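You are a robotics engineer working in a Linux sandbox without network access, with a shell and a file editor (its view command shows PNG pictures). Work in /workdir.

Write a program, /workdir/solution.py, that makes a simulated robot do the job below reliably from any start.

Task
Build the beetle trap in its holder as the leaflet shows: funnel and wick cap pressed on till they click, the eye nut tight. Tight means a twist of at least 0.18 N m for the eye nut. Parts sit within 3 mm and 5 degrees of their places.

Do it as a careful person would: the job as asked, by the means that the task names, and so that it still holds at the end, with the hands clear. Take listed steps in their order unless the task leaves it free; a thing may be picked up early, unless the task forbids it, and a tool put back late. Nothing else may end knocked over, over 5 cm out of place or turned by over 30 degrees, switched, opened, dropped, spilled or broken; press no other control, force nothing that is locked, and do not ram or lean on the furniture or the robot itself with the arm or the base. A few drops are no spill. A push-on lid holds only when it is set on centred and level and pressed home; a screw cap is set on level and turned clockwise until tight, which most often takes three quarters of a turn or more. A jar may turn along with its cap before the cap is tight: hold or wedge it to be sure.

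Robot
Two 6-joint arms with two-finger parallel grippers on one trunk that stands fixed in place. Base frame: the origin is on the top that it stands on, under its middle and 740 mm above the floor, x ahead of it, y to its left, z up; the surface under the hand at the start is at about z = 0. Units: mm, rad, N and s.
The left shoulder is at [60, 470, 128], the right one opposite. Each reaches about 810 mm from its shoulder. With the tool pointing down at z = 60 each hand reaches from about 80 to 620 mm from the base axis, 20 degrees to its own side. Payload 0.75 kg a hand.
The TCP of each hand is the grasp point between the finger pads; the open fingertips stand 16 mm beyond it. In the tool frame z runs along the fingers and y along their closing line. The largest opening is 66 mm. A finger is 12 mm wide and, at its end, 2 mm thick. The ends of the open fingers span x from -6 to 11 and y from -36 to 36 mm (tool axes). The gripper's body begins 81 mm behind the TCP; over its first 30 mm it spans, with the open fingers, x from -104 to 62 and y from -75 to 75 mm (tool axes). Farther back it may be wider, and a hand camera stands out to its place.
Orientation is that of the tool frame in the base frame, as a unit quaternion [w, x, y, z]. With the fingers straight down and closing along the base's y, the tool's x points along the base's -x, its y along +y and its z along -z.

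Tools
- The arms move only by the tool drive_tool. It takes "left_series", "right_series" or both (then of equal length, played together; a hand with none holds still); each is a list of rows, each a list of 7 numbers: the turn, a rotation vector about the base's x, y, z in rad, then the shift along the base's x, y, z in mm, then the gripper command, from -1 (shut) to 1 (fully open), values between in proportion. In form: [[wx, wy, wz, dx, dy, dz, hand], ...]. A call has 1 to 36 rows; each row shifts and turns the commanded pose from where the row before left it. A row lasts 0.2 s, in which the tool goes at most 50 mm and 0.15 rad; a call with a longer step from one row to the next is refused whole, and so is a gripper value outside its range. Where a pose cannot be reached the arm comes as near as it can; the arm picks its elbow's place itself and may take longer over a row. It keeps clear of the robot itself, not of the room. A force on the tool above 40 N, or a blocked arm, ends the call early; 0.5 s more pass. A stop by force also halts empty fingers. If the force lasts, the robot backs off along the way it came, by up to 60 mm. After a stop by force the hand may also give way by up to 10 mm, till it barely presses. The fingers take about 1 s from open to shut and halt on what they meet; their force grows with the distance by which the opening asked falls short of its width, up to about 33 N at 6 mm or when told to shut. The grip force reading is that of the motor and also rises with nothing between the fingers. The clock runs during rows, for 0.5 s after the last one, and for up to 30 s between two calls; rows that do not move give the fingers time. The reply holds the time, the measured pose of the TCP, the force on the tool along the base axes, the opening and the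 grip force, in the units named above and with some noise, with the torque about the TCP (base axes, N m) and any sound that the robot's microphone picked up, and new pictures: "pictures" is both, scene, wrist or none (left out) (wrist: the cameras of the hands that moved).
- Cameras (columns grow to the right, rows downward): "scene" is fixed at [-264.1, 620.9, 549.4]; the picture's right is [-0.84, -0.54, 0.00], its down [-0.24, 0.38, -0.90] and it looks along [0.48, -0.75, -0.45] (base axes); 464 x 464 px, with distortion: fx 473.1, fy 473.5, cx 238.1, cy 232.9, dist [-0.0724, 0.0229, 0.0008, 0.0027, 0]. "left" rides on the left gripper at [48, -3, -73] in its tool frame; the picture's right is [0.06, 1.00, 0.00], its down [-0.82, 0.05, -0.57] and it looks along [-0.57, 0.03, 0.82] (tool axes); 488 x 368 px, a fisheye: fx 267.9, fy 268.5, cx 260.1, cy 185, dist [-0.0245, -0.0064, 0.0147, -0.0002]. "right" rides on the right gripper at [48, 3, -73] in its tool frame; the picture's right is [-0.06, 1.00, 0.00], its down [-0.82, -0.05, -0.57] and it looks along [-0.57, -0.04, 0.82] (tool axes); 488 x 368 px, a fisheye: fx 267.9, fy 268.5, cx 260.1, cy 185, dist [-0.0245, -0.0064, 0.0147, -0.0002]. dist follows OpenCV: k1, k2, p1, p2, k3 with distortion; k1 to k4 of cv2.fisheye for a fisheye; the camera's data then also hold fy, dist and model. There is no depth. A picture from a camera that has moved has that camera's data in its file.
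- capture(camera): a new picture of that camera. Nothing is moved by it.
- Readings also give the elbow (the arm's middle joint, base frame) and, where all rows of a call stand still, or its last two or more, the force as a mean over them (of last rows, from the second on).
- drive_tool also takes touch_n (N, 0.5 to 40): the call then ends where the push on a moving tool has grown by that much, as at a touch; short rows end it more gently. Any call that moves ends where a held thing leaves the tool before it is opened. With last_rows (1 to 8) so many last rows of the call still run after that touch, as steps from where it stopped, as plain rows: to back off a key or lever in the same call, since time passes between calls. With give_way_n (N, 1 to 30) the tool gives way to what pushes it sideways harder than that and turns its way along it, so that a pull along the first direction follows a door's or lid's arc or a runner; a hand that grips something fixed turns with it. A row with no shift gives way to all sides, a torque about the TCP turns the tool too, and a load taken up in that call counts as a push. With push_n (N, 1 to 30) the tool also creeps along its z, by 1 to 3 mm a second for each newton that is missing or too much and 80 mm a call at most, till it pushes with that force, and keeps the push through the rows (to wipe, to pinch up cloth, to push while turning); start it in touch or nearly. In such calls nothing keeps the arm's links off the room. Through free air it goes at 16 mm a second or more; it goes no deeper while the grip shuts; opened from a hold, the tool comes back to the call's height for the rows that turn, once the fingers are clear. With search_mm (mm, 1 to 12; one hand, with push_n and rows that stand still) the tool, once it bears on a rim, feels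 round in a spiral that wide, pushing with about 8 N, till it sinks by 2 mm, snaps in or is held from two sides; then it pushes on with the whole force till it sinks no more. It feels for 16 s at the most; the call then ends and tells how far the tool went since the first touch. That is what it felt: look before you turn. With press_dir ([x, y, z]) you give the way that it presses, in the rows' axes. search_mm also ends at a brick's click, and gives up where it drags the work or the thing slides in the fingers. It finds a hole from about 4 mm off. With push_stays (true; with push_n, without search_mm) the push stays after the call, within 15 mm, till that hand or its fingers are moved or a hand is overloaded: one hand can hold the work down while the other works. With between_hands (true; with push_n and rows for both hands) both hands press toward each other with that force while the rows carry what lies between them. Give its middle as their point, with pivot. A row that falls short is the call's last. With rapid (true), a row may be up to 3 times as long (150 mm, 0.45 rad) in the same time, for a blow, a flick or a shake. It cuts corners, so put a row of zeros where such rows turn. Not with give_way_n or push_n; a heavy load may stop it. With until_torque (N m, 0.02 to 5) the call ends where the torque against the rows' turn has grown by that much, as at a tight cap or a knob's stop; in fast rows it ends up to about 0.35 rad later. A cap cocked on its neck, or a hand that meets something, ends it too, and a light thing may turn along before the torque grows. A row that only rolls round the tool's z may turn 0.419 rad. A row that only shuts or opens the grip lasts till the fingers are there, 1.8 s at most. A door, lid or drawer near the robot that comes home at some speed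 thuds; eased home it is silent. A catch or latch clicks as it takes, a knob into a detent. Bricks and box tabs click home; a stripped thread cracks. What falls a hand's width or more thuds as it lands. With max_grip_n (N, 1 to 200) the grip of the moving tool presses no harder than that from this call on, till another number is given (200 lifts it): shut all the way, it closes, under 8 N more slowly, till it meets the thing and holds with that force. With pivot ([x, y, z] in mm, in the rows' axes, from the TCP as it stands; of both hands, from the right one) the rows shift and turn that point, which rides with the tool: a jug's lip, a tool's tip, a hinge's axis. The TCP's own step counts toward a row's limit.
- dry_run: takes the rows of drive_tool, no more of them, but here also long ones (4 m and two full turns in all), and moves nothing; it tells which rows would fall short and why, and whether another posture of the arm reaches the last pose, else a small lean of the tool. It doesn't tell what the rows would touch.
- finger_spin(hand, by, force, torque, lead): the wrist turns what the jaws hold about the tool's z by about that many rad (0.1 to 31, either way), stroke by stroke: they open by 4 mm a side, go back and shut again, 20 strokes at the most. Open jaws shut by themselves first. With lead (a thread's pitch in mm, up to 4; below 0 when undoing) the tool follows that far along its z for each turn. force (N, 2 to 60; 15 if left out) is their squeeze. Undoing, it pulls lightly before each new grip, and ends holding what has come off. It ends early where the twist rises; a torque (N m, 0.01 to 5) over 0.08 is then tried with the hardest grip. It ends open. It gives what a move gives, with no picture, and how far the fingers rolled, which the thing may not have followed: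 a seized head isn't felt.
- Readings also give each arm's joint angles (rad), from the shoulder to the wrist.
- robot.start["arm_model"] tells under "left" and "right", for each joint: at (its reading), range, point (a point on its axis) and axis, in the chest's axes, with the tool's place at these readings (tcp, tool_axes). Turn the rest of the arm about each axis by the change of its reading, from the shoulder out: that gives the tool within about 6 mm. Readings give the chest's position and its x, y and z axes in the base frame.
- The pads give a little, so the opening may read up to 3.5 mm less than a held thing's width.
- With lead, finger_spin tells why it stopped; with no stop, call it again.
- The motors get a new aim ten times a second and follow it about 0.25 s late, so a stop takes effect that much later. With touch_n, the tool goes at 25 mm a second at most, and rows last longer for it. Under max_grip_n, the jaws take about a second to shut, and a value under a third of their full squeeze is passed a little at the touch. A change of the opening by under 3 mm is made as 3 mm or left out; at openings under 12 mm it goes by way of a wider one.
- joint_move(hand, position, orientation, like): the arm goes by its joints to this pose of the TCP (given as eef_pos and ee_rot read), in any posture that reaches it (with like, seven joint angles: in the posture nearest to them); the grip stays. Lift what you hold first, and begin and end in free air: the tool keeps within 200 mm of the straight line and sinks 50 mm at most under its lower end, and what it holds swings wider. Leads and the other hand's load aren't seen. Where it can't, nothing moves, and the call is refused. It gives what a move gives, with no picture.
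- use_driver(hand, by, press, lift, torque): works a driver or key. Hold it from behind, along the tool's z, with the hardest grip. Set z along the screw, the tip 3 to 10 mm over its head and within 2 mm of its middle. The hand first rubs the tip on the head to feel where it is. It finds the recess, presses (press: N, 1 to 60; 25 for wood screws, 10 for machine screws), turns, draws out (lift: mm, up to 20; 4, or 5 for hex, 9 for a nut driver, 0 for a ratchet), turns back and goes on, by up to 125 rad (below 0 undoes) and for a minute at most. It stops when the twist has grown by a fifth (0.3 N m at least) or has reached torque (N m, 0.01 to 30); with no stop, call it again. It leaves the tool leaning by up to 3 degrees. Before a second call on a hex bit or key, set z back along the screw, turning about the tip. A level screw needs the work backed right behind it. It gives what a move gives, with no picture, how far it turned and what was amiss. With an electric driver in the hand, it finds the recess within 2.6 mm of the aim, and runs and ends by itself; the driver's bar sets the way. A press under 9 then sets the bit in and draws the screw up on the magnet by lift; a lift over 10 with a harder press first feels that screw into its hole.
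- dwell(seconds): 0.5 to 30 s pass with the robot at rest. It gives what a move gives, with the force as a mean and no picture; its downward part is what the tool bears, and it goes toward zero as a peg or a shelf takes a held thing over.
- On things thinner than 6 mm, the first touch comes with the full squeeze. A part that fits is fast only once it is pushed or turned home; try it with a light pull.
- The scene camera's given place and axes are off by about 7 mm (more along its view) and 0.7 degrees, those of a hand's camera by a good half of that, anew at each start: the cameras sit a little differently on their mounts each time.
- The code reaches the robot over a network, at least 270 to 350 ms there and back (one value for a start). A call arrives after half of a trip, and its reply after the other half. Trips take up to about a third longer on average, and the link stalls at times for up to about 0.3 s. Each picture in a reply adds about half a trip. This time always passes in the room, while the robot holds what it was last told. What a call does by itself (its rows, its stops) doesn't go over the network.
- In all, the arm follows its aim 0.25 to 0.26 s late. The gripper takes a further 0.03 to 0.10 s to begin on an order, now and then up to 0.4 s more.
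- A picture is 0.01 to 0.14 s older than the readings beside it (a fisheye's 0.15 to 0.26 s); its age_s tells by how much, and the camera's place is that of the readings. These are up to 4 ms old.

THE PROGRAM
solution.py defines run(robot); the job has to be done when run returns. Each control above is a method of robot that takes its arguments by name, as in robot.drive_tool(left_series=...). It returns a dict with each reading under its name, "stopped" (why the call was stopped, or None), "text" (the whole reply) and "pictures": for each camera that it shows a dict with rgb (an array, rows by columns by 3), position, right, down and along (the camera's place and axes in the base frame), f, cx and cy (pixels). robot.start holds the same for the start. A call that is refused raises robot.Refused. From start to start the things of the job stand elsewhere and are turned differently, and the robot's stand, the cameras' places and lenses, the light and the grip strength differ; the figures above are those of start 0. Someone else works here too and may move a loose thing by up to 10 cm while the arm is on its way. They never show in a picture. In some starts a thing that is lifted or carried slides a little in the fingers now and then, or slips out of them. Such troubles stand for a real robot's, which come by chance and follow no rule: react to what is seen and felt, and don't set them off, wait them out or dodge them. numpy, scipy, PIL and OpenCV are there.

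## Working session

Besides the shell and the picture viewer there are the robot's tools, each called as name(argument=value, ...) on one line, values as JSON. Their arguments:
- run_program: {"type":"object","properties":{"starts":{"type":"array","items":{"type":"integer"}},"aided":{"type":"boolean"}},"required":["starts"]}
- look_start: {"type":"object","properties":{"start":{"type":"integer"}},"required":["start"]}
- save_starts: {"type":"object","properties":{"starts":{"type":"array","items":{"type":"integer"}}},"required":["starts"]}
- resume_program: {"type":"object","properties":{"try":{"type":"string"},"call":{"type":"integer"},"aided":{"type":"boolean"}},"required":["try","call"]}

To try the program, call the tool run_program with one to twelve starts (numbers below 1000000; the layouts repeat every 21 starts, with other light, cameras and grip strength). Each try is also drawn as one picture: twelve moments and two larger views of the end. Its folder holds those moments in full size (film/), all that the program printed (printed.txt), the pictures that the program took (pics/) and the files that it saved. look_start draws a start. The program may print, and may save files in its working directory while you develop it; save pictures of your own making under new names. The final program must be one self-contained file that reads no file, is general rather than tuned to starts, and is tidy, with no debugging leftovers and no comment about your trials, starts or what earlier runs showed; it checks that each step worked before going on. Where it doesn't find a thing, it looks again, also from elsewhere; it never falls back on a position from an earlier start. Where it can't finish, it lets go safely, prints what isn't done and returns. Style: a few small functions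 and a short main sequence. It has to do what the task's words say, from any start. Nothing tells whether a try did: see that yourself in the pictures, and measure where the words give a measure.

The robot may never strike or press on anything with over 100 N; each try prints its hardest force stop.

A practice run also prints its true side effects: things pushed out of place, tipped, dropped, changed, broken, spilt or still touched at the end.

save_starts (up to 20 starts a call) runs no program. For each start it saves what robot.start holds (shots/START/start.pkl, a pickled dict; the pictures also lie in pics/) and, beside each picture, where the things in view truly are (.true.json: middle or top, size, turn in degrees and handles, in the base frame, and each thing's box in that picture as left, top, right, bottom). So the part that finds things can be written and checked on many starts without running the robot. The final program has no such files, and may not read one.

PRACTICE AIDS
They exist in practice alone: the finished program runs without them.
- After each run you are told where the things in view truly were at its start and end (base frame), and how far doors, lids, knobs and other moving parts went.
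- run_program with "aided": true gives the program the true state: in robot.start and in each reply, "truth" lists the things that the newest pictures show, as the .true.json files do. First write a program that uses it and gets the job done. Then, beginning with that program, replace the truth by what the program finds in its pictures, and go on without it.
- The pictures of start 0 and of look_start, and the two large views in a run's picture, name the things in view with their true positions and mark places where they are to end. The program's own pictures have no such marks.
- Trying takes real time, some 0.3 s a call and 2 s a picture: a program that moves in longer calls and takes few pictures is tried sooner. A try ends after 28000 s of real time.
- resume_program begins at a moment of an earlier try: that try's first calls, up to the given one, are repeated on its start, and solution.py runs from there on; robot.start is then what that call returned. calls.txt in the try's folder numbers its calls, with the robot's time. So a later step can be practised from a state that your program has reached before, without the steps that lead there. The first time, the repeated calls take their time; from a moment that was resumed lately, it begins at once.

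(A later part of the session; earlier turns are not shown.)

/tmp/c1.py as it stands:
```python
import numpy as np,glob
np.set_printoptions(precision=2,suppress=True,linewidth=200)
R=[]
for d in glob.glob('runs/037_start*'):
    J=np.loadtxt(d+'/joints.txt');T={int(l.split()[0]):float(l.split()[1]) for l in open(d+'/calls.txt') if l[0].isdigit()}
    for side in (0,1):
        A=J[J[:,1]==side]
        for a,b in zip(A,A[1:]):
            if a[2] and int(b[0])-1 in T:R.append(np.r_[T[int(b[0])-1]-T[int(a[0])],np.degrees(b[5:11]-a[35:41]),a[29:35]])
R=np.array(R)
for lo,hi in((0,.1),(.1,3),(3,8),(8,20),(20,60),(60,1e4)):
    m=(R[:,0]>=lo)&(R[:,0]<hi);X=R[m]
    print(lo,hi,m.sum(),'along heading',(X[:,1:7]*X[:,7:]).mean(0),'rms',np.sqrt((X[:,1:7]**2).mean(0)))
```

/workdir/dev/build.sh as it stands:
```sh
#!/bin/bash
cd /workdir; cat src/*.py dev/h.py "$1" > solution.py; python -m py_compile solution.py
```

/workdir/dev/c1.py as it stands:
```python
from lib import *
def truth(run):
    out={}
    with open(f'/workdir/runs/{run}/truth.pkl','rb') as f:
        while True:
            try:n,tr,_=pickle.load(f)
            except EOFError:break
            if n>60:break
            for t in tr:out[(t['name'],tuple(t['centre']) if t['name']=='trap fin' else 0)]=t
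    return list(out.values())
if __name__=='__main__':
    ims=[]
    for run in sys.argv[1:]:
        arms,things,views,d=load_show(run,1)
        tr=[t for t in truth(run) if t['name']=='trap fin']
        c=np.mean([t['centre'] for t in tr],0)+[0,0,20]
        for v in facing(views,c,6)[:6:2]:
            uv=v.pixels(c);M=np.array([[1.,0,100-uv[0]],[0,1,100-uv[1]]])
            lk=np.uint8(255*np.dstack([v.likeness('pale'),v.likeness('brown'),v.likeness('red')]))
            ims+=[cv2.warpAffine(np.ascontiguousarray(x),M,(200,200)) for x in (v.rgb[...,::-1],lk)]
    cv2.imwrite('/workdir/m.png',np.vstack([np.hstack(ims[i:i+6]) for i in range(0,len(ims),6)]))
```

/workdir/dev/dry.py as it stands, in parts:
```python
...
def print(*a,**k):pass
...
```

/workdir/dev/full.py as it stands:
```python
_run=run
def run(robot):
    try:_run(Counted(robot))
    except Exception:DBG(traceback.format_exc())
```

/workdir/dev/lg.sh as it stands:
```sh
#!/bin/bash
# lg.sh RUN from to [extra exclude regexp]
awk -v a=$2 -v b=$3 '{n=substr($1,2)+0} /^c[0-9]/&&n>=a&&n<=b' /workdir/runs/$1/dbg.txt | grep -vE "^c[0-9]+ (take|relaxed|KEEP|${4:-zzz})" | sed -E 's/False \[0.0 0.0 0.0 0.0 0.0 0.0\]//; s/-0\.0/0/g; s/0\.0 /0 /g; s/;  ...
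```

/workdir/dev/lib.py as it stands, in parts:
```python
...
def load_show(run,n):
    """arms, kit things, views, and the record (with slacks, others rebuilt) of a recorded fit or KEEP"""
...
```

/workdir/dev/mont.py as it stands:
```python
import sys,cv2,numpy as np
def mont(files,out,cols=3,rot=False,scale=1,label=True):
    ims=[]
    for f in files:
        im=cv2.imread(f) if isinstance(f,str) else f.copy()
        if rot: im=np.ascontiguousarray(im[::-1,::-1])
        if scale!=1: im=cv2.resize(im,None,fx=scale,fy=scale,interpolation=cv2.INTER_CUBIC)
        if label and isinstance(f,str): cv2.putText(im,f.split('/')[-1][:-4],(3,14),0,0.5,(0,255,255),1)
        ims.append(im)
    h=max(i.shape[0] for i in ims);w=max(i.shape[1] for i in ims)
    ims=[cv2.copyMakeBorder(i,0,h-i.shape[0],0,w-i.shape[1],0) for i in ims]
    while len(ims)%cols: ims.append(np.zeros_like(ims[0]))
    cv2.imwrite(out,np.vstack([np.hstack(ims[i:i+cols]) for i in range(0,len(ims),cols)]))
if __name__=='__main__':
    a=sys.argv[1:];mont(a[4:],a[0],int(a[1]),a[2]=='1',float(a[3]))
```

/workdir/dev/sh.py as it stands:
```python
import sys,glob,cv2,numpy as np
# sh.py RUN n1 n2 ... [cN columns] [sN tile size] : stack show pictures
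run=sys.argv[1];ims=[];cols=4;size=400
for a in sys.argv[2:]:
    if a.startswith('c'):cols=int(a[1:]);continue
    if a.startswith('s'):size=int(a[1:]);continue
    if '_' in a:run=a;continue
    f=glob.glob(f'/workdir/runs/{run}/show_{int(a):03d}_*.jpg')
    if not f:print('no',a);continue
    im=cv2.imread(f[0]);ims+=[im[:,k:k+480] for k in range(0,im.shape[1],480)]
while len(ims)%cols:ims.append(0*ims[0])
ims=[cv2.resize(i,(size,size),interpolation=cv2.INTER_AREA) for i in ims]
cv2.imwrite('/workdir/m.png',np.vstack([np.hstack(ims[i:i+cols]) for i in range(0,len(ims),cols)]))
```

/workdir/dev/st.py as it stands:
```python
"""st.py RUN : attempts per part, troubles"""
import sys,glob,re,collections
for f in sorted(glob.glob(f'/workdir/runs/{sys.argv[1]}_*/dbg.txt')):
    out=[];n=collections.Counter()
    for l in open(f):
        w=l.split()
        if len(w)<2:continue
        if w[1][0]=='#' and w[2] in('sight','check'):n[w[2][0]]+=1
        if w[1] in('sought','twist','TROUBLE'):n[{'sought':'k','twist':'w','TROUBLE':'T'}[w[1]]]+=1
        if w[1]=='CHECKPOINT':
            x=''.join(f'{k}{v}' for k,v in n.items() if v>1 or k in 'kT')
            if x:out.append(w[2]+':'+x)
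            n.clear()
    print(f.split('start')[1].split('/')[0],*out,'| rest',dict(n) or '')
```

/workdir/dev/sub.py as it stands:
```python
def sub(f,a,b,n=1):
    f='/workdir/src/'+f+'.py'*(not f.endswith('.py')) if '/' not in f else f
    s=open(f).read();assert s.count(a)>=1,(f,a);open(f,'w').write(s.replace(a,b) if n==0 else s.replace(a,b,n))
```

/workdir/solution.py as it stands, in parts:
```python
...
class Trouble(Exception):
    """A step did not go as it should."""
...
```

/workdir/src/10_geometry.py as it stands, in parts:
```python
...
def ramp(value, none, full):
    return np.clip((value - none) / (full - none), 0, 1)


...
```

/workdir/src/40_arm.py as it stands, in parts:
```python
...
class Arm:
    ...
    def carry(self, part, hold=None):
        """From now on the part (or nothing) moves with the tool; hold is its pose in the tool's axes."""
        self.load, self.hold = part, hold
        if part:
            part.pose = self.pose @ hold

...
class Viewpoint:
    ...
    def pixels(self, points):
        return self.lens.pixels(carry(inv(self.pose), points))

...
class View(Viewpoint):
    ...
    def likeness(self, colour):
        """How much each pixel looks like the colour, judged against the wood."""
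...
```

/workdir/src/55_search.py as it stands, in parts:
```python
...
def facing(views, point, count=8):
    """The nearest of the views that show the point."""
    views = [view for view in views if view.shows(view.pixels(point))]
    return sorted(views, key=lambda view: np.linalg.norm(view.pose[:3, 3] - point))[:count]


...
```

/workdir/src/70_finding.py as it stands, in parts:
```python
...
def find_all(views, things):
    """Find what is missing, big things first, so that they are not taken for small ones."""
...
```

View /workdir/m.png

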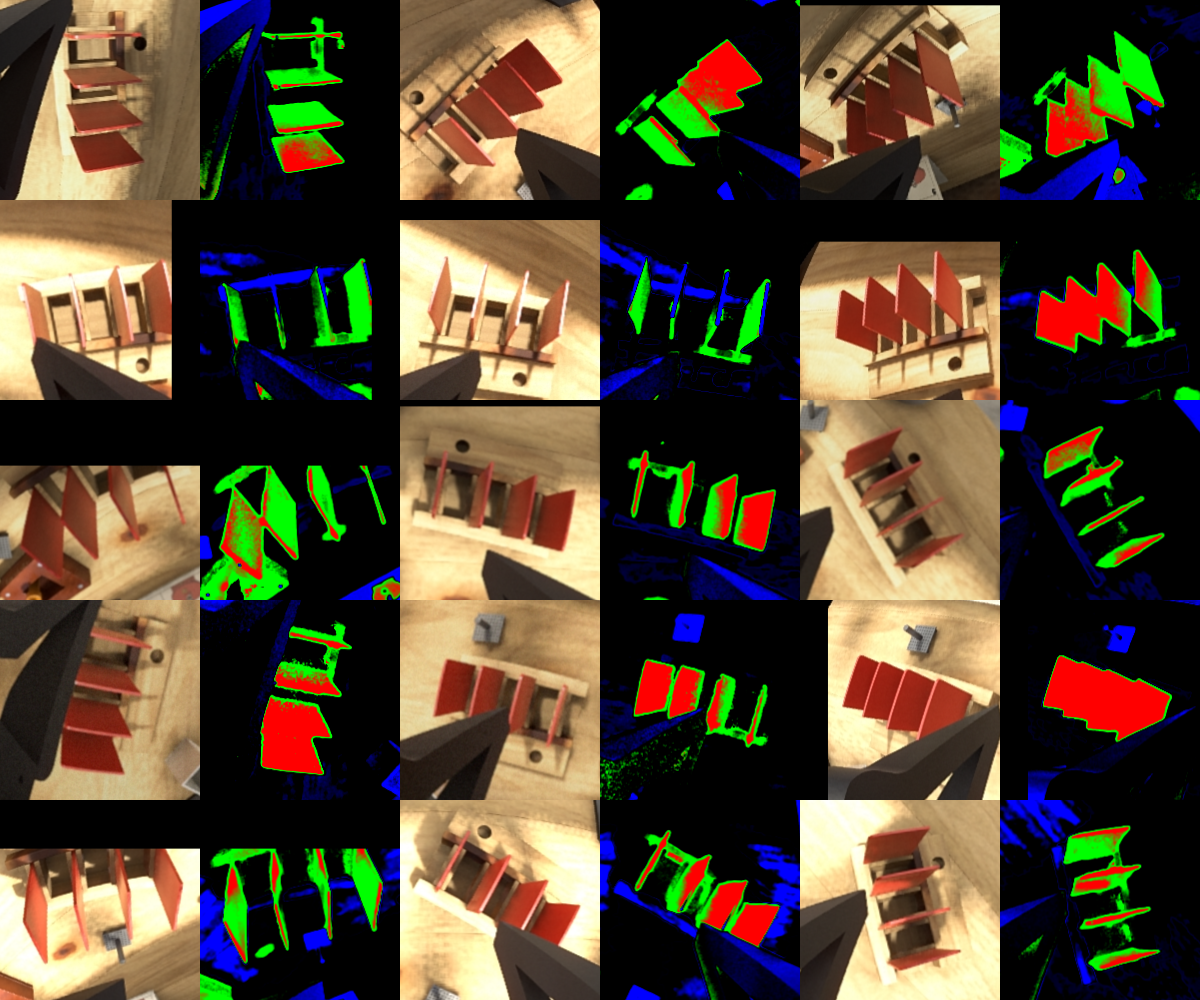

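```bash
cd /workdir && export OMP_NUM_THREADS=1 OPENBLAS_NUM_THREADS=1 && rm -rf /tmp/src_bak5 && cp -r src /tmp/src_bak5 && cd dev && python - <<'EOF'
from sub import sub
sub('40_arm','''        red = ramp(r + 1.5 * b, .42, .62) * ramp(r, .1, .3)
        return red if colour == "red" else ramp(r + b, .08, .2) * ramp(r, .08, .18) * (1 - red)''',
'''        warm, red = ramp(r + b, .08, .2) * ramp(r, .08, .18), ramp(r + 1.5 * b, .42, .62) * ramp(r, .1, .3)
        return np.maximum(red, .75 * warm * ramp(r, .15, .35)) if colour == "red" else warm * (1 - red)''')
EOF
cat > c2.py <<'EOF'
import lib
from lib import *
from c1 import truth
NAMES={'jar':'catch jar','strainer':'drain strainer','fin':'trap fin','roof':'trap roof','vial':'lure vial','funnel':'trap funnel','nut':'eye nut','cap':'wick cap'}
for run in sys.argv[1:]:
    arms,things,views,d=load_show(run,1)
    if len(views)<20:print(run,'no survey');continue
    old={t.name:t.pose for t in things}
    for t in things[4:]:t.pose=None
    log=[];lib.DBG=lambda *a:log.append('%s %02d'%(a[1][:4],100*a[2]))
    find_all(views,things);bad=[]
    tr=truth(run) if os.path.exists(f'/workdir/runs/{run}/truth.pkl') else []
    for t in things[4:]:
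        if t.pose is None:bad.append(t.name+'?');continue
        c=[x['centre'] for x in tr if x['name']==NAMES.get(t.name.split()[0])] or ([carry(old[t.name],t.shape.middle)] if old[t.name] is not None else [])
        if c:
            e=min(np.linalg.norm(x-t.middle) for x in c)
            if e>6:bad.append('%s:%d'%(t.name,e))
    print(run[:3],run[9:],*log,'|',*bad,flush=True)
EOF
R=($(cd ../runs; ls -d 045_* 041_* 037_*)); n=${#R[@]}; (python c2.py ${R[@]:0:n/2} > /tmp/c2a.txt 2>&1 &  python c2.py ${R[@]:n/2} > /tmp/c2b.txt 2>&1; wait); cat /tmp/c2a.txt /tmp/c2b.txt
```

```text
037 21 roof 72 fin  72 funn 65 hold 66 leaf 71 jar 54 stra 52 cap 71 nut 70 vial 69 | fin 1:7 fin 2:7 fin 3:7 fin 4:8 jar:7 strainer:6 vial:8
037 22 roof 73 fin  67 funn 64 hold 66 leaf 59 jar 63 stra 54 cap 65 nut 66 vial 56 |
037 23 roof 71 fin  70 funn 54 hold 61 leaf 66 jar 53 stra 52 cap 71 nut 68 vial 48 | roof:8 fin 1:8 fin 2:7 fin 3:8 fin 4:8 funnel:8 jar:8 strainer:9 cap:8 nut:8 vial:8
037 24 roof 73 fin  67 funn 63 hold 67 leaf 73 jar 56 stra 56 cap 71 nut 69 vial 64 |
037 25 roof 72 fin  71 funn 59 hold 63 leaf 66 jar 53 stra 56 cap 73 nut 70 vial 67 |
037 26 roof 72 fin  68 funn 63 hold 62 leaf 69 jar 58 stra 57 cap 73 nut 65 vial 44 |
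037 27 roof 73 fin  66 funn 65 hold 65 leaf 71 jar 59 stra 57 cap 69 nut 65 vial 71 |
037 28 roof 72 fin  63 funn 65 hold 65 leaf 64 jar 62 stra 56 cap 70 nut 69 vial 57 | roof:8
037 30 roof 72 fin  73 funn 65 hold 62 leaf 58 jar 63 stra 58 cap 75 nut 68 vial 49 |
037 31 roof 74 fin  70 funn 50 hold 63 leaf 71 jar 65 stra 54 cap 52 cap 11 cap 14 nut 66 vial 10 vial 55 | cap?
041 29 roof 74 fin  72 funn 66 hold 62 leaf 73 jar 68 stra 56 cap 72 nut 68 vial 51 | roof:7 jar:6 strainer:6
041 32 roof 72 fin  60 funn 54 hold 60 leaf 67 jar 58 stra 54 cap 67 nut 67 vial 41 |
041 34 roof 54 fin  44 funn 64 hold 60 leaf 63 jar 59 stra 56 cap 66 nut 69 vial 62 | roof:6 fin 1:6 fin 2:7 fin 3:7 fin 4:7 jar:6 strainer:6 cap:6 nut:6 vial:6
041 35 roof 70 fin  71 funn 60 hold 63 leaf 66 jar 63 stra 52 cap 72 nut 69 vial 69 | roof:14 fin 1:8 fin 2:7 fin 3:7 fin 4:6 funnel:11 jar:10 cap:13 nut:13 vial:10
041 36 roof 72 fin  70 funn 64 hold 62 leaf 69 jar 54 stra 56 cap 74 nut 64 vial 48 |
041 37 roof 72 fin  69 funn 61 hold 63 leaf 62 jar 50 stra 55 cap 70 nut 68 vial 40 | fin 3:6 fin 4:6
041 38 roof 73 fin  67 funn 65 hold 63 leaf 67 jar 57 stra 55 cap 70 nut 65 vial 66 | fin 3:6 fin 4:6 funnel:6 strainer:6 vial:7
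041 39 roof 70 fin  69 funn 58 hold 60 leaf 69 jar 53 stra 51 cap 67 nut 66 vial 65 |
041 40 roof 71 fin  69 funn 60 hold 60 leaf 74 jar 60 stra 52 cap 72 nut 58 vial 41 | fin 1:6 fin 3:6
041 41 roof 70 fin  67 funn 60 hold 61 leaf 67 jar 60 stra 53 cap 73 nut 66 vial 46 |
041 49 roof 71 fin  67 funn 63 hold 66 leaf 63 jar 65 stra 54 cap 66 nut 68 vial 66 | roof:7
041 54 roof 73 fin  66 funn 63 hold 61 leaf 61 jar 52 stra 53 cap 69 nut 65 vial 40 |
045 101 roof 61 fin  63 funn 65 hold 59 leaf 72 jar 49 stra 48 cap 56 cap 13 cap 28 nut 63 vial 57 | fin 3:6 fin 4:6 cap? vial:7
045 102 roof 72 fin  68 funn 62 hold 60 leaf 68 jar 56 stra 53 cap 68 nut 67 vial 62 |
045 117 roof 73 fin  73 funn 61 hold 60 leaf 64 jar 61 stra 54 cap 68 nut 67 vial 53 |
045 118 roof 71 fin  73 funn 57 hold 61 leaf 70 jar 65 stra 56 cap 71 nut 70 vial 58 | roof:6 fin 1:7 fin 2:7 fin 3:7 fin 4:7 funnel:6 jar:6 cap:6 nut:6 vial:6
045 124 roof 73 fin  71 funn 66 hold 62 leaf 71 jar 61 stra 57 cap 67 nut 56 vial 51 |
045 129 roof 64 fin  61 funn 62 hold 65 leaf 69 jar 54 stra 55 cap 70 nut 70 vial 63 |
045 136 roof 73 fin  67 funn 50 hold 64 leaf 70 jar 65 stra 55 cap 49 cap 14 cap 14 nut 65 vial 08 vial 53 | cap?
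045 144 roof 71 fin  66 funn 61 hold 60 leaf 67 jar 51 stra 52 cap 68 nut 67 vial 61 |
045 155 roof 69 fin  54 funn 64 hold 62 leaf 68 jar 50 stra 53 cap 61 nut 67 vial 53 | roof:7 jar:7 strainer:7
045 157 roof 67 fin  60 funn 53 hold 64 leaf 70 jar 51 stra 56 cap 50 cap 00 cap 13 nut 65 vial 10 vial 62 | cap?
```

```bash
cd /workdir/dev && export OMP_NUM_THREADS=1 OPENBLAS_NUM_THREADS=1 && cat > c3.py <<'EOF'
from lib import *
from c1 import truth
ims=[]
for a in sys.argv[1:]:
    run,name=a.split(':')
    arms,things,views,d=load_show(run,1)
    c=np.array([t['centre'] for t in truth(run) if name in t['name']][0],float)
    h={'cap':25,'nut':35,'strainer':45,'jar':60,'roof':100}[name]
    for v in facing(views,c,8)[:8:2]:
        s=75/h;uv=v.pixels(c);M=np.array([[s,0,75-s*uv[0]],[0,s,75-s*uv[1]]])
        lk=np.uint8(255*np.dstack([v.likeness('pale'),v.likeness('amber'),v.likeness('red')]))
        ims+=[cv2.warpAffine(np.ascontiguousarray(x),M,(150,150)) for x in (v.rgb[...,::-1],lk)]
    while len(ims)%8:ims.append(0*ims[0])
cv2.imwrite('/workdir/m.png',np.vstack([np.hstack(ims[i:i+8]) for i in range(0,len(ims),8)]))
EOF
python c3.py 045_start101:cap 045_start101:jar 045_start101:strainer 045_start124:nut 045_start155:cap 041_start34:roof
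```

```text
(no output)
```

View /workdir/m.png

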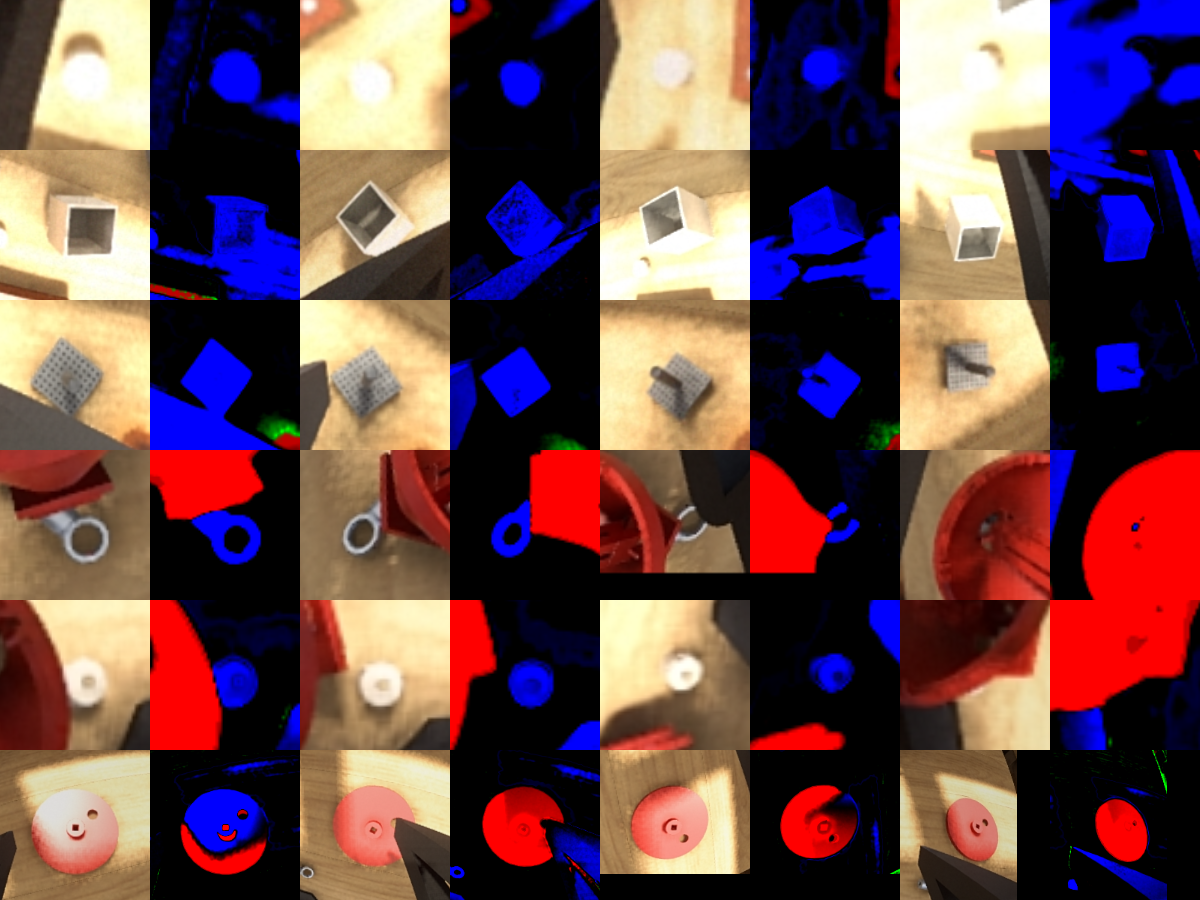

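```bash
cd /workdir/dev && python - <<'EOF'
from sub import sub
sub('70_finding','''    if part.pose is None:
        raise Trouble(f"the {part.name} is not to be seen")''','''    if part.pose is None:
        part.sure *= .88
        raise Trouble(f"the {part.name} is not to be seen")''')
sub('70_finding','''"""Look for a lost part: at the poses where it may well be, and then lying any way up."""''','''"""Look for a lost part where it may well be, and then lying any way up; each new look is less strict."""''')
EOF
cd .. && dev/build.sh dev/full.py && python -c "import ast;ast.parse(open('solution.py').read())"
```

```text
(no output)
```

run_program(starts=[34,101,129,155,157,136,102,144,124,118,54,117], aided=true)

```text
start 34: the program ran to its end; ended at 4614 s after 1695 calls; force stops 1, the hardest at 40 N; side effects: none; picture: runs/046_start34/film.png
truly, at the start (base frame, mm): catch jar middle [216.0, -6.0, 38.0], turned -110.0 degrees; drain strainer middle [172.0, 75.0, 29.0], turned -157.0 degrees; trap fin middle [398.0, 209.0, 70.0], turned 20.0 degrees; trap fin middle [413.0, 166.0, 70.0], turned 20.0 degrees; trap fin middle [428.0, 124.0, 70.0], turned 20.0 degrees; trap fin middle [443.0, 81.0, 70.0], turned 20.0 degrees; trap roof middle [360.0, -620.0, 12.0], turned -17.0 degrees; lure vial middle [294.0, -34.0, 30.0], turned -57.0 degrees; trap funnel middle [69.0, -239.0, 77.0], turned 126.0 degrees; eye nut middle [223.0, -489.0, 8.0], turned -5.0 degrees; wick cap middle [313.0, -397.0, 10.0], turned 97.0 degrees; trap leaflet middle [616.0, -219.0, 133.0], turned -104.0 degrees; fin rack middle [398.0, 137.0, 22.0], turned -70.0 degrees
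truly, at the end (base frame, mm): catch jar middle [289.0, -140.0, 46.0], turned -90.0 degrees; drain strainer middle [289.0, -140.0, 41.0], turned 0.0 degrees; trap fin middle [288.0, -180.0, 179.0], turned -91.0 degrees; trap fin middle [249.0, -139.0, 179.0], turned 179.0 degrees; trap fin middle [290.0, -100.0, 179.0], turned 89.0 degrees; trap fin middle [329.0, -141.0, 179.0], turned -1.0 degrees; trap roof middle [289.0, -140.0, 247.0], turned 180.0 degrees; lure vial middle [425.0, -290.0, 30.0], turned 67.0 degrees; trap funnel middle [289.0, -140.0, 174.0], turned 179.0 degrees; eye nut middle [289.0, -140.0, 284.0], turned -149.0 degrees; wick cap middle [313.0, -397.0, 10.0], turned 97.0 degrees; fin rack middle [398.0, 137.0, 22.0], turned -70.0 degrees
the roof does not go in; trying again
the right arm was stopped on its way; trying again
the vial does not go in; trying again
the vial does not go in; trying again
the vial does not go in; trying again
the vial does not go in; trying again
the vial does not go in; trying again
the vial does not go in
Stopped: giving up
Not fitted: vial, cap

start 101: the program ran to its end; ended at 2106 s after 620 calls; force stops 0; side effects: none; picture: runs/046_start101/film.png
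truly, at the start (base frame, mm): catch jar middle [131.0, -114.0, 38.0], turned -74.0 degrees; drain strainer middle [374.0, 109.0, 29.0], turned 65.0 degrees; trap fin middle [249.0, 233.0, 70.0], turned -28.0 degrees; trap fin middle [228.0, 193.0, 70.0], turned -28.0 degrees; trap fin middle [206.0, 154.0, 70.0], turned -28.0 degrees; trap fin middle [185.0, 114.0, 70.0], turned -28.0 degrees; trap roof middle [321.0, -498.0, 12.0], turned -100.0 degrees; lure vial middle [425.0, 276.0, 30.0], turned -51.0 degrees; trap funnel middle [410.0, -268.0, 77.0], turned -88.0 degrees; eye nut middle [134.0, -343.0, 8.0], turned -140.0 degrees; wick cap middle [176.0, -191.0, 10.0], turned -75.0 degrees; fin rack middle [196.0, 185.0, 22.0], turned -118.0 degrees; trap leaflet middle [651.0, -163.0, 133.0], turned -102.0 degrees
truly, at the end (base frame, mm): catch jar middle [290.0, -140.0, 46.0], turned 179.0 degrees; drain strainer middle [289.0, -140.0, 41.0], turned 179.0 degrees; trap fin middle [290.0, -180.0, 179.0], turned -91.0 degrees; trap fin middle [250.0, -139.0, 179.0], turned 179.0 degrees; trap fin middle [291.0, -100.0, 179.0], turned 89.0 degrees; trap fin middle [330.0, -141.0, 179.0], turned -1.0 degrees; trap roof middle [291.0, -140.0, 247.0], turned -91.0 degrees; lure vial middle [261.0, -169.0, 237.0], turned -119.0 degrees; trap funnel middle [290.0, -140.0, 174.0], turned -91.0 degrees; eye nut middle [290.0, -140.0, 284.0], turned 71.0 degrees; wick cap middle [261.0, -169.0, 267.0], turned -96.0 degrees; fin rack middle [196.0, 185.0, 22.0], turned -118.0 degrees
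the cap is not to be seen; trying again
The trap is built.

start 129: the program ran to its end; ended at 1748 s after 567 calls; force stops 0; side effects: none; picture: runs/046_start129/film.png
truly, at the start (base frame, mm): catch jar middle [138.0, 282.0, 38.0], turned 58.0 degrees; drain strainer middle [403.0, 235.0, 29.0], turned 92.0 degrees; trap fin middle [308.0, 230.0, 70.0], turned -3.0 degrees; trap fin middle [306.0, 185.0, 70.0], turned -3.0 degrees; trap fin middle [304.0, 140.0, 70.0], turned -3.0 degrees; trap fin middle [302.0, 95.0, 70.0], turned -3.0 degrees; trap roof middle [288.0, -394.0, 12.0], turned 100.0 degrees; lure vial middle [372.0, 0.0, 30.0], turned -58.0 degrees; trap funnel middle [152.0, -46.0, 77.0], turned 151.0 degrees; eye nut middle [408.0, -201.0, 8.0], turned 133.0 degrees; wick cap middle [152.0, -349.0, 10.0], turned 2.0 degrees; fin rack middle [281.0, 163.0, 22.0], turned -93.0 degrees; trap leaflet middle [576.0, 77.0, 133.0], turned -91.0 degrees
truly, at the end (base frame, mm): catch jar middle [290.0, -40.0, 46.0], turned -91.0 degrees; trap fin middle [290.0, -80.0, 179.0], turned -91.0 degrees; trap fin middle [250.0, -39.0, 179.0], turned 179.0 degrees; trap fin middle [291.0, -1.0, 179.0], turned 89.0 degrees; trap fin middle [330.0, -41.0, 179.0], turned -2.0 degrees; trap roof middle [290.0, -40.0, 247.0], turned -91.0 degrees; lure vial middle [259.0, -70.0, 237.0], turned 47.0 degrees; trap funnel middle [290.0, -40.0, 174.0], turned -91.0 degrees; eye nut middle [290.0, -40.0, 284.0], turned -168.0 degrees; wick cap middle [259.0, -70.0, 267.0], turned -170.0 degrees; fin rack middle [281.0, 163.0, 22.0], turned -93.0 degrees
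The trap is built.

start 155: the program ran to its end; ended at 1774 s after 554 calls; force stops 0; side effects: none; picture: runs/046_start155/film.png
truly, at the start (base frame, mm): catch jar middle [423.0, -52.0, 38.0], turned 56.0 degrees; drain strainer middle [410.0, 158.0, 29.0], turned -168.0 degrees; trap fin middle [241.0, 198.0, 70.0], turned 15.0 degrees; trap fin middle [252.0, 154.0, 70.0], turned 15.0 degrees; trap fin middle [264.0, 110.0, 70.0], turned 15.0 degrees; trap fin middle [275.0, 67.0, 70.0], turned 15.0 degrees; trap roof middle [340.0, -486.0, 12.0], turned -162.0 degrees; lure vial middle [156.0, -83.0, 30.0], turned -160.0 degrees; trap funnel middle [197.0, -283.0, 77.0], turned -76.0 degrees; eye nut middle [51.0, -299.0, 8.0], turned 80.0 degrees; wick cap middle [181.0, -400.0, 10.0], turned 101.0 degrees; fin rack middle [235.0, 126.0, 22.0], turned -75.0 degrees; trap leaflet middle [609.0, -192.0, 133.0], turned -100.0 degrees
truly, at the end (base frame, mm): catch jar middle [290.0, -139.0, 46.0], turned -91.0 degrees; trap fin middle [290.0, -179.0, 179.0], turned -90.0 degrees; trap fin middle [250.0, -139.0, 179.0], turned -180.0 degrees; trap fin middle [290.0, -100.0, 179.0], turned 90.0 degrees; trap fin middle [330.0, -140.0, 179.0], turned 0.0 degrees; trap roof middle [290.0, -140.0, 247.0], turned -91.0 degrees; lure vial middle [259.0, -170.0, 237.0], turned 107.0 degrees; trap funnel middle [290.0, -139.0, 174.0], turned 180.0 degrees; eye nut middle [290.0, -140.0, 284.0], turned 103.0 degrees; wick cap middle [259.0, -170.0, 267.0], turned -83.0 degrees; fin rack middle [235.0, 126.0, 22.0], turned -76.0 degrees
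The trap is built.

start 157: the program ran to its end; ended at 1961 s after 624 calls; force stops 0; side effects: none; picture: runs/046_start157/film.png
truly, at the start (base frame, mm): catch jar middle [403.0, 284.0, 38.0], turned 170.0 degrees; drain strainer middle [182.0, -33.0, 29.0], turned 134.0 degrees; trap fin middle [203.0, 228.0, 70.0], turned -11.0 degrees; trap fin middle [195.0, 183.0, 70.0], turned -11.0 degrees; trap fin middle [187.0, 139.0, 70.0], turned -11.0 degrees; trap fin middle [178.0, 95.0, 70.0], turned -11.0 degrees; trap roof middle [333.0, -397.0, 12.0], turned -74.0 degrees; lure vial middle [274.0, -47.0, 38.0], turned 29.0 degrees; trap funnel middle [249.0, -158.0, 78.0], turned 165.0 degrees; eye nut middle [111.0, -331.0, 8.0], turned -114.0 degrees; wick cap middle [166.0, -185.0, 10.0], turned 132.0 degrees; fin rack middle [167.0, 166.0, 22.0], turned -101.0 degrees; trap leaflet middle [613.0, -19.0, 133.0], turned -86.0 degrees
truly, at the end (base frame, mm): catch jar middle [290.0, -40.0, 46.0], turned 89.0 degrees; trap fin middle [290.0, -80.0, 179.0], turned -90.0 degrees; trap fin middle [250.0, -40.0, 179.0], turned 180.0 degrees; trap fin middle [290.0, -1.0, 179.0], turned 90.0 degrees; trap fin middle [330.0, -40.0, 179.0], turned -1.0 degrees; trap roof middle [290.0, -40.0, 247.0], turned -90.0 degrees; lure vial middle [261.0, -69.0, 237.0], turned -8.0 degrees; trap funnel middle [290.0, -40.0, 174.0], turned -91.0 degrees; eye nut middle [290.0, -40.0, 284.0], turned -172.0 degrees; wick cap middle [261.0, -69.0, 267.0], turned -130.0 degrees; fin rack middle [167.0, 167.0, 22.0], turned -101.0 degrees
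The trap is built.

start 136: the program ran to its end; ended at 1906 s after 611 calls; force stops 0; side effects: none; picture: runs/046_start136/film.png
truly, at the start (base frame, mm): catch jar middle [403.0, 284.0, 38.0], turned 170.0 degrees; drain strainer middle [182.0, -33.0, 29.0], turned 134.0 degrees; trap fin middle [203.0, 228.0, 70.0], turned -11.0 degrees; trap fin middle [195.0, 183.0, 70.0], turned -11.0 degrees; trap fin middle [187.0, 139.0, 70.0], turned -11.0 degrees; trap fin middle [178.0, 95.0, 70.0], turned -11.0 degrees; trap roof middle [333.0, -397.0, 12.0], turned -74.0 degrees; lure vial middle [274.0, -47.0, 38.0], turned 29.0 degrees; trap funnel middle [248.0, -158.0, 78.0], turned 165.0 degrees; eye nut middle [111.0, -331.0, 8.0], turned -114.0 degrees; wick cap middle [166.0, -185.0, 10.0], turned 132.0 degrees; fin rack middle [167.0, 166.0, 22.0], turned -101.0 degrees; trap leaflet middle [613.0, -19.0, 133.0], turned -86.0 degrees
truly, at the end (base frame, mm): catch jar middle [290.0, -40.0, 46.0], turned 179.0 degrees; drain strainer middle [290.0, -40.0, 41.0], turned -178.0 degrees; trap fin middle [289.0, -78.0, 179.0], turned -91.0 degrees; trap fin middle [250.0, -40.0, 179.0], turned 179.0 degrees; trap fin middle [291.0, -1.0, 179.0], turned 89.0 degrees; trap fin middle [330.0, -41.0, 179.0], turned -1.0 degrees; trap roof middle [290.0, -40.0, 247.0], turned -91.0 degrees; lure vial middle [261.0, -70.0, 237.0], turned -43.0 degrees; trap funnel middle [290.0, -40.0, 174.0], turned 179.0 degrees; eye nut middle [290.0, -40.0, 284.0], turned 130.0 degrees; wick cap middle [261.0, -70.0, 267.0], turned -121.0 degrees; fin rack middle [167.0, 166.0, 22.0], turned -101.0 degrees
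The trap is built.

start 102: the program ran to its end; ended at 1644 s after 519 calls; force stops 0; side effects: none; picture: runs/046_start102/film.png
truly, at the start (base frame, mm): catch jar middle [126.0, 5.0, 38.0], turned 122.0 degrees; drain strainer middle [205.0, -320.0, 29.0], turned 94.0 degrees; trap fin middle [351.0, 167.0, 70.0], turned -14.0 degrees; trap fin middle [340.0, 124.0, 70.0], turned -14.0 degrees; trap fin middle [329.0, 80.0, 70.0], turned -14.0 degrees; trap fin middle [318.0, 36.0, 70.0], turned -14.0 degrees; trap roof middle [441.0, -538.0, 12.0], turned -144.0 degrees; lure vial middle [355.0, -116.0, 30.0], turned -28.0 degrees; trap funnel middle [325.0, -361.0, 77.0], turned -100.0 degrees; eye nut middle [189.0, -390.0, 8.0], turned 140.0 degrees; wick cap middle [-1.0, -329.0, 10.0], turned -48.0 degrees; fin rack middle [311.0, 108.0, 22.0], turned -104.0 degrees
truly, at the end (base frame, mm): catch jar middle [240.0, -140.0, 46.0], turned 179.0 degrees; drain strainer middle [240.0, -141.0, 41.0], turned -1.0 degrees; trap fin middle [240.0, -180.0, 179.0], turned -91.0 degrees; trap fin middle [200.0, -139.0, 179.0], turned 179.0 degrees; trap fin middle [241.0, -101.0, 179.0], turned 89.0 degrees; trap fin middle [280.0, -140.0, 179.0], turned -1.0 degrees; trap roof middle [240.0, -140.0, 247.0], turned -92.0 degrees; lure vial middle [209.0, -170.0, 237.0], turned -145.0 degrees; trap funnel middle [240.0, -140.0, 174.0], turned -1.0 degrees; eye nut middle [240.0, -140.0, 284.0], turned 71.0 degrees; wick cap middle [209.0, -170.0, 267.0], turned -119.0 degrees; fin rack middle [311.0, 106.0, 22.0], turned -104.0 degrees
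The trap is built.

start 144: the program ran to its end; ended at 1683 s after 534 calls; force stops 0; side effects: none; picture: runs/046_start144/film.png
truly, at the start (base frame, mm): catch jar middle [126.0, 5.0, 38.0], turned 122.0 degrees; drain strainer middle [205.0, -320.0, 29.0], turned 94.0 degrees; trap fin middle [351.0, 167.0, 70.0], turned -14.0 degrees; trap fin middle [340.0, 124.0, 70.0], turned -14.0 degrees; trap fin middle [329.0, 80.0, 70.0], turned -14.0 degrees; trap fin middle [318.0, 36.0, 70.0], turned -14.0 degrees; trap roof middle [441.0, -538.0, 12.0], turned -144.0 degrees; lure vial middle [355.0, -116.0, 30.0], turned -28.0 degrees; trap funnel middle [325.0, -361.0, 77.0], turned -100.0 degrees; eye nut middle [189.0, -390.0, 8.0], turned 140.0 degrees; wick cap middle [-1.0, -329.0, 10.0], turned -48.0 degrees; fin rack middle [311.0, 108.0, 22.0], turned -104.0 degrees
truly, at the end (base frame, mm): catch jar middle [240.0, -139.0, 46.0], turned 180.0 degrees; trap fin middle [240.0, -179.0, 179.0], turned -90.0 degrees; trap fin middle [201.0, -140.0, 179.0], turned -179.0 degrees; trap fin middle [240.0, -101.0, 179.0], turned 91.0 degrees; trap fin middle [280.0, -139.0, 179.0], turned 1.0 degrees; trap roof middle [240.0, -139.0, 247.0], turned -90.0 degrees; lure vial middle [211.0, -169.0, 237.0], turned 146.0 degrees; trap funnel middle [240.0, -139.0, 174.0], turned -89.0 degrees; eye nut middle [240.0, -139.0, 284.0], turned 69.0 degrees; wick cap middle [211.0, -169.0, 267.0], turned -108.0 degrees
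the funnel does not show as it should in the hand; trying again
The trap is built.

start 124: the program ran to its end; ended at 1135 s after 347 calls; force stops 1, the hardest at 40 N; side effects: none; picture: runs/046_start124/film.png
truly, at the start (base frame, mm): catch jar middle [253.0, -18.0, 38.0], turned 4.0 degrees; drain strainer middle [391.0, 33.0, 29.0], turned -150.0 degrees; trap fin middle [253.0, 242.0, 70.0], turned 3.0 degrees; trap fin middle [256.0, 197.0, 70.0], turned 3.0 degrees; trap fin middle [258.0, 152.0, 70.0], turned 3.0 degrees; trap fin middle [261.0, 107.0, 70.0], turned 3.0 degrees; trap roof middle [332.0, -549.0, 12.0], turned -67.0 degrees; lure vial middle [83.0, -215.0, 30.0], turned -2.0 degrees; trap funnel middle [284.0, -268.0, 77.0], turned -179.0 degrees; eye nut middle [176.0, -273.0, 8.0], turned -57.0 degrees; wick cap middle [232.0, -392.0, 10.0], turned 7.0 degrees; fin rack middle [233.0, 174.0, 22.0], turned -87.0 degrees; trap leaflet middle [615.0, -42.0, 133.0], turned -107.0 degrees
truly, at the end (base frame, mm): catch jar middle [290.0, -139.0, 46.0], turned 90.0 degrees; trap fin middle [264.0, 454.0, 2.0], turned 99.0 degrees; trap fin middle [251.0, -139.0, 179.0], turned 179.0 degrees; trap fin middle [291.0, -99.0, 179.0], turned 89.0 degrees; trap fin middle [330.0, -140.0, 179.0], turned -1.0 degrees; trap roof middle [332.0, -549.0, 12.0], turned -67.0 degrees; trap funnel middle [290.0, -139.0, 174.0], turned -91.0 degrees; eye nut middle [176.0, -273.0, 8.0], turned -57.0 degrees; wick cap middle [232.0, -392.0, 10.0], turned 7.0 degrees; fin rack middle [233.0, 174.0, 22.0], turned -87.0 degrees
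the hand missed the fin 4; trying again
the left arm was stopped on its way; trying again
the right arm finds no free way; trying again
the fin 4 was let go; trying again
the right arm finds no free way; trying again
the right arm finds no free way; trying again
the right arm finds no free way
Stopped: giving up
Not fitted: fin 4, roof, nut, vial, cap

start 118: the program ran to its end; ended at 1837 s after 600 calls; force stops 0; side effects: none; picture: runs/046_start118/film.png
truly, at the start (base frame, mm): catch jar middle [216.0, -6.0, 38.0], turned -110.0 degrees; drain strainer middle [172.0, 75.0, 29.0], turned -157.0 degrees; trap fin middle [398.0, 209.0, 70.0], turned 20.0 degrees; trap fin middle [413.0, 166.0, 70.0], turned 20.0 degrees; trap fin middle [428.0, 124.0, 70.0], turned 20.0 degrees; trap fin middle [443.0, 81.0, 70.0], turned 20.0 degrees; trap roof middle [360.0, -620.0, 12.0], turned -17.0 degrees; lure vial middle [294.0, -34.0, 30.0], turned -57.0 degrees; trap funnel middle [69.0, -239.0, 77.0], turned 126.0 degrees; eye nut middle [223.0, -489.0, 8.0], turned -5.0 degrees; wick cap middle [313.0, -397.0, 10.0], turned 97.0 degrees; trap leaflet middle [616.0, -219.0, 133.0], turned -104.0 degrees; fin rack middle [398.0, 137.0, 22.0], turned -70.0 degrees
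truly, at the end (base frame, mm): catch jar middle [290.0, -140.0, 46.0], turned -91.0 degrees; trap fin middle [290.0, -179.0, 179.0], turned -90.0 degrees; trap fin middle [252.0, -139.0, 179.0], turned 179.0 degrees; trap fin middle [291.0, -100.0, 179.0], turned 90.0 degrees; trap fin middle [330.0, -140.0, 179.0], turned -1.0 degrees; trap roof middle [290.0, -140.0, 247.0], turned -93.0 degrees; lure vial middle [259.0, -167.0, 237.0], turned -67.0 degrees; trap funnel middle [290.0, -140.0, 174.0], turned 180.0 degrees; eye nut middle [290.0, -140.0, 284.0], turned -168.0 degrees; wick cap middle [259.0, -167.0, 267.0], turned 175.0 degrees; fin rack middle [398.0, 136.0, 22.0], turned -70.0 degrees
the roof slipped out of the hand; trying again
The trap is built.

start 54: the program ran to its end; ended at 1963 s after 637 calls; force stops 0; side effects: none; picture: runs/046_start54/film.png
truly, at the start (base frame, mm): catch jar middle [171.0, -14.0, 38.0], turned -132.0 degrees; drain strainer middle [358.0, -42.0, 29.0], turned -78.0 degrees; trap fin middle [292.0, 236.0, 70.0], turned 1.0 degrees; trap fin middle [293.0, 191.0, 70.0], turned 1.0 degrees; trap fin middle [294.0, 146.0, 70.0], turned 1.0 degrees; trap fin middle [295.0, 101.0, 70.0], turned 1.0 degrees; trap roof middle [257.0, -511.0, 12.0], turned -175.0 degrees; lure vial middle [162.0, 126.0, 30.0], turned 93.0 degrees; trap funnel middle [317.0, -256.0, 77.0], turned -29.0 degrees; eye nut middle [91.0, -50.0, 8.0], turned 2.0 degrees; wick cap middle [104.0, -354.0, 10.0], turned 86.0 degrees; fin rack middle [270.0, 168.0, 22.0], turned -89.0 degrees; trap leaflet middle [514.0, -193.0, 133.0], turned -90.0 degrees
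truly, at the end (base frame, mm): catch jar middle [190.0, -140.0, 46.0], turned 179.0 degrees; drain strainer middle [190.0, -140.0, 41.0], turned -2.0 degrees; trap fin middle [190.0, -180.0, 179.0], turned -91.0 degrees; trap fin middle [150.0, -138.0, 179.0], turned 179.0 degrees; trap fin middle [191.0, -100.0, 179.0], turned 88.0 degrees; trap fin middle [230.0, -141.0, 179.0], turned -2.0 degrees; trap roof middle [190.0, -140.0, 247.0], turned -92.0 degrees; lure vial middle [159.0, -168.0, 237.0], turned -115.0 degrees; trap funnel middle [190.0, -140.0, 174.0], turned -1.0 degrees; eye nut middle [190.0, -140.0, 284.0], turned 11.0 degrees; wick cap middle [159.0, -168.0, 267.0], turned 48.0 degrees; fin rack middle [270.0, 167.0, 22.0], turned -89.0 degrees; trap leaflet middle [514.0, -193.0, 133.0], turned -90.0 degrees
The trap is built.

start 117: the program ran to its end; ended at 1865 s after 571 calls; force stops 0; side effects: none; picture: runs/046_start117/film.png
truly, at the start (base frame, mm): catch jar middle [171.0, -14.0, 38.0], turned -132.0 degrees; drain strainer middle [358.0, -42.0, 29.0], turned -78.0 degrees; trap fin middle [292.0, 236.0, 70.0], turned 1.0 degrees; trap fin middle [293.0, 191.0, 70.0], turned 1.0 degrees; trap fin middle [294.0, 146.0, 70.0], turned 1.0 degrees; trap fin middle [295.0, 101.0, 70.0], turned 1.0 degrees; trap roof middle [257.0, -511.0, 12.0], turned -175.0 degrees; lure vial middle [162.0, 126.0, 30.0], turned 93.0 degrees; trap funnel middle [317.0, -256.0, 77.0], turned -29.0 degrees; eye nut middle [91.0, -50.0, 8.0], turned 2.0 degrees; wick cap middle [104.0, -354.0, 10.0], turned 86.0 degrees; trap leaflet middle [514.0, -193.0, 133.0], turned -90.0 degrees; fin rack middle [270.0, 168.0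, 22.0], turned -89.0 degrees
truly, at the end (base frame, mm): catch jar middle [190.0, -140.0, 46.0], turned 179.0 degrees; drain strainer middle [190.0, -140.0, 41.0], turned 179.0 degrees; trap fin middle [190.0, -180.0, 179.0], turned -91.0 degrees; trap fin middle [150.0, -140.0, 179.0], turned 179.0 degrees; trap fin middle [191.0, -101.0, 179.0], turned 89.0 degrees; trap fin middle [230.0, -141.0, 179.0], turned -1.0 degrees; trap roof middle [190.0, -140.0, 247.0], turned -90.0 degrees; lure vial middle [159.0, -169.0, 237.0], turned -146.0 degrees; trap funnel middle [190.0, -140.0, 174.0], turned -91.0 degrees; eye nut middle [190.0, -140.0, 284.0], turned 71.0 degrees; wick cap middle [159.0, -169.0, 267.0], turned 13.0 degrees; fin rack middle [270.0, 166.0, 22.0], turned -89.0 degrees; trap leaflet middle [514.0, -193.0, 133.0], turned -90.0 degrees
the right arm finds no free way; trying again
the right arm finds no free way; trying again
the right arm finds no free way; trying again
The trap is built.
```

```bash
cd /workdir && python dev/st.py 046 && dev/lg.sh 046_start124 280 350
```

```text
101 nut:c2w10 cap:T1 | rest 
102 nut:c2w10 | rest 
117 nut:c2w10 vial:T3 | rest 
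118 strainer:s3 roof:T1 nut:c2w10 | rest 
124 jar:s3 strainer:s3 | rest {'T': 7}
129 nut:c2w10 vial:s2 | rest 
136 nut:c2w10 cap:s3 | rest 
144 funnel:s2T1 nut:s3c2w10 | rest 
155 funnel:s3 nut:c2w10 | rest 
157 strainer:s3 nut:c2w10 | rest 
34 roof:s22T1 nut:c2w10 | rest {'T': 7, 's': 72}
54 fin2:s5 nut:s3c2w10 | rest 
c283 grip fin 3 1.90 3.00 33.30
c295 #24 sight fin 3 75 74 76 79 [-3.8 -0.3 -2.4 0.1 3.2 -0.3] E<-4 -1 -1 t-0 y-0> E<-5 0 -1 t0 y0> 0s
c295 measured fin 3 [22.3 -0.1 35.4 0.3 -0.8 -0.5]
c296 follow [11.5 0 36.6] [0.2 0.5 -0.3 0.1 -0.1 -0.1]
c297 follow [9.5 0 36.6] [1.8 -1.2 -0.3 -0.2 0 -0.1]
c298 follow [7.5 0 36.6] [1.1 -0.7 0.4 -0.3 0.1 -0.2]
c300 follow [0.5 0 18.0] [-0.5 -0.1 -1.2 0 0.3 0.2]
c301 follow [0 0 13.0] [0.4 0.1 -0.6 0.1 -0.3 0.0]
c302 follow [0 0 9.5] [-0.2 -0.6 2.3 0 -0.2 0.2]
c303 follow [0 0 1.0] [-0.7 -1.0 -0.6 -0.1 0.2 -0.3]
c304 press 4 [0 -0.3 -0.7 -0.1 0.2 -0.1] [1.7 6.5 13.8]
c312 #25 check fin 3 76 66 91 75 [0.3 -1.1 0.6 0 0.4 -0.2] E<-5 -0 -0 t0 y0> E<-5 -1 -0 t0 y0> 0s
c312 measured fin 3 [-0.2 -0.3 0 0 0.1 -0.4]
c312 CHECKPOINT fin3 t=908 real=1341 cpu=157
c312 moves fin 4 ('left', 65) ('right', 5)
c315 #26 recheck fin 4 84 56 [-0.4 0.1 0.2 0.1 -0.2 0.1] E<-6 -0 -0 t0 y0> E<-6 0 -0 t0 y0> 0s
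c320 grip fin 4 1.90 3.00 32.80
c325 #27 recheck fin 4 77 [-3.2 -15.1 -3.3 -4.2 5.5 -15.5] E<-9 -15 -3 t-6 y0> 0s
c328 REACH an: row 1 (row 1: the arm would meet the other arm; short by 5.0 mm and 0 rad)
c328 grip fin 4 16.50 3.00 0.00
c330 TROUBLE the hand missed the fin 4
c332 REACH an: row 4 (row 4: the arm would meet the robot's body; short by 4.0 mm and 0 rad)
c333 REACH an: row 1 (row 1: the arm would meet the robot's body; short by 4.0 mm and 0 rad)
c333 moves fin 4 ('left', 36) ('right', 35)
c334 STOPPED stopped in row 4 (left hand): the force on the tool passed its limit at 40 N 
c334 TROUBLE the left arm was stopped on its way
c336 REACH an: row 3 (row 3: the arm would meet the robot's body; short by 9.0 mm and 0 rad)
c336 moves fin 4 ('left', 46) ('right', 35)
c338 TROUBLE the right arm finds no free way
c338 over table fin 4 left [384.4 181.5 3.7]
c340 STOPPED stopped in row 15 (left hand): the force on the tool changed by as much as was asked
c341 SOUND heard: thud
c342 TROUBLE the fin 4 was let go
c344 TROUBLE the right arm finds no free way
c345 TROUBLE the right arm finds no free way
c346 TROUBLE the right arm finds no free way
c346 Traceback (most recent call last):
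```

```bash
cd /workdir && grep -h "recheck fin" runs/046_start124/dbg.txt | cut -c1-150; python dev/sh.py 046_start124 27 23 c2 s600
```

```text
c190 #15 recheck fin 1 83 83 70 65 57 [0.1 0.6 0.3 -0.2 -0.1 0.5] E<-5 1 -1 t0 y1> E<-5 1 -1 t0 y0> 0s
c199 #16 recheck fin 1 78 [0.5 0.8 0.3 0.3 0.3 0.4] E<-5 2 -1 t-0 y0> 0s
c234 #19 recheck fin 2 83 82 85 54 [-0.2 0.1 -0.1 -0.0 -0.1 -0.4] E<-5 1 -1 t0 y0> E<-5 1 -1 t0 y0> 0s
c268 #22 recheck fin 3 81 82 51 [-0.9 0.1 0.5 0.1 -0.1 0.2] E<-6 -0 -0 t0 y0> E<-6 -0 -0 t0 y0> 0s
c278 #23 recheck fin 3 79 [0.5 -1.0 0.2 -0.3 0.1 0.1] E<-5 2 3 t3 y0> 0s
c315 #26 recheck fin 4 84 56 [-0.4 0.1 0.2 0.1 -0.2 0.1] E<-6 -0 -0 t0 y0> E<-6 0 -0 t0 y0> 0s
c325 #27 recheck fin 4 77 [-3.2 -15.1 -3.3 -4.2 5.5 -15.5] E<-9 -15 -3 t-6 y0> 0s
```

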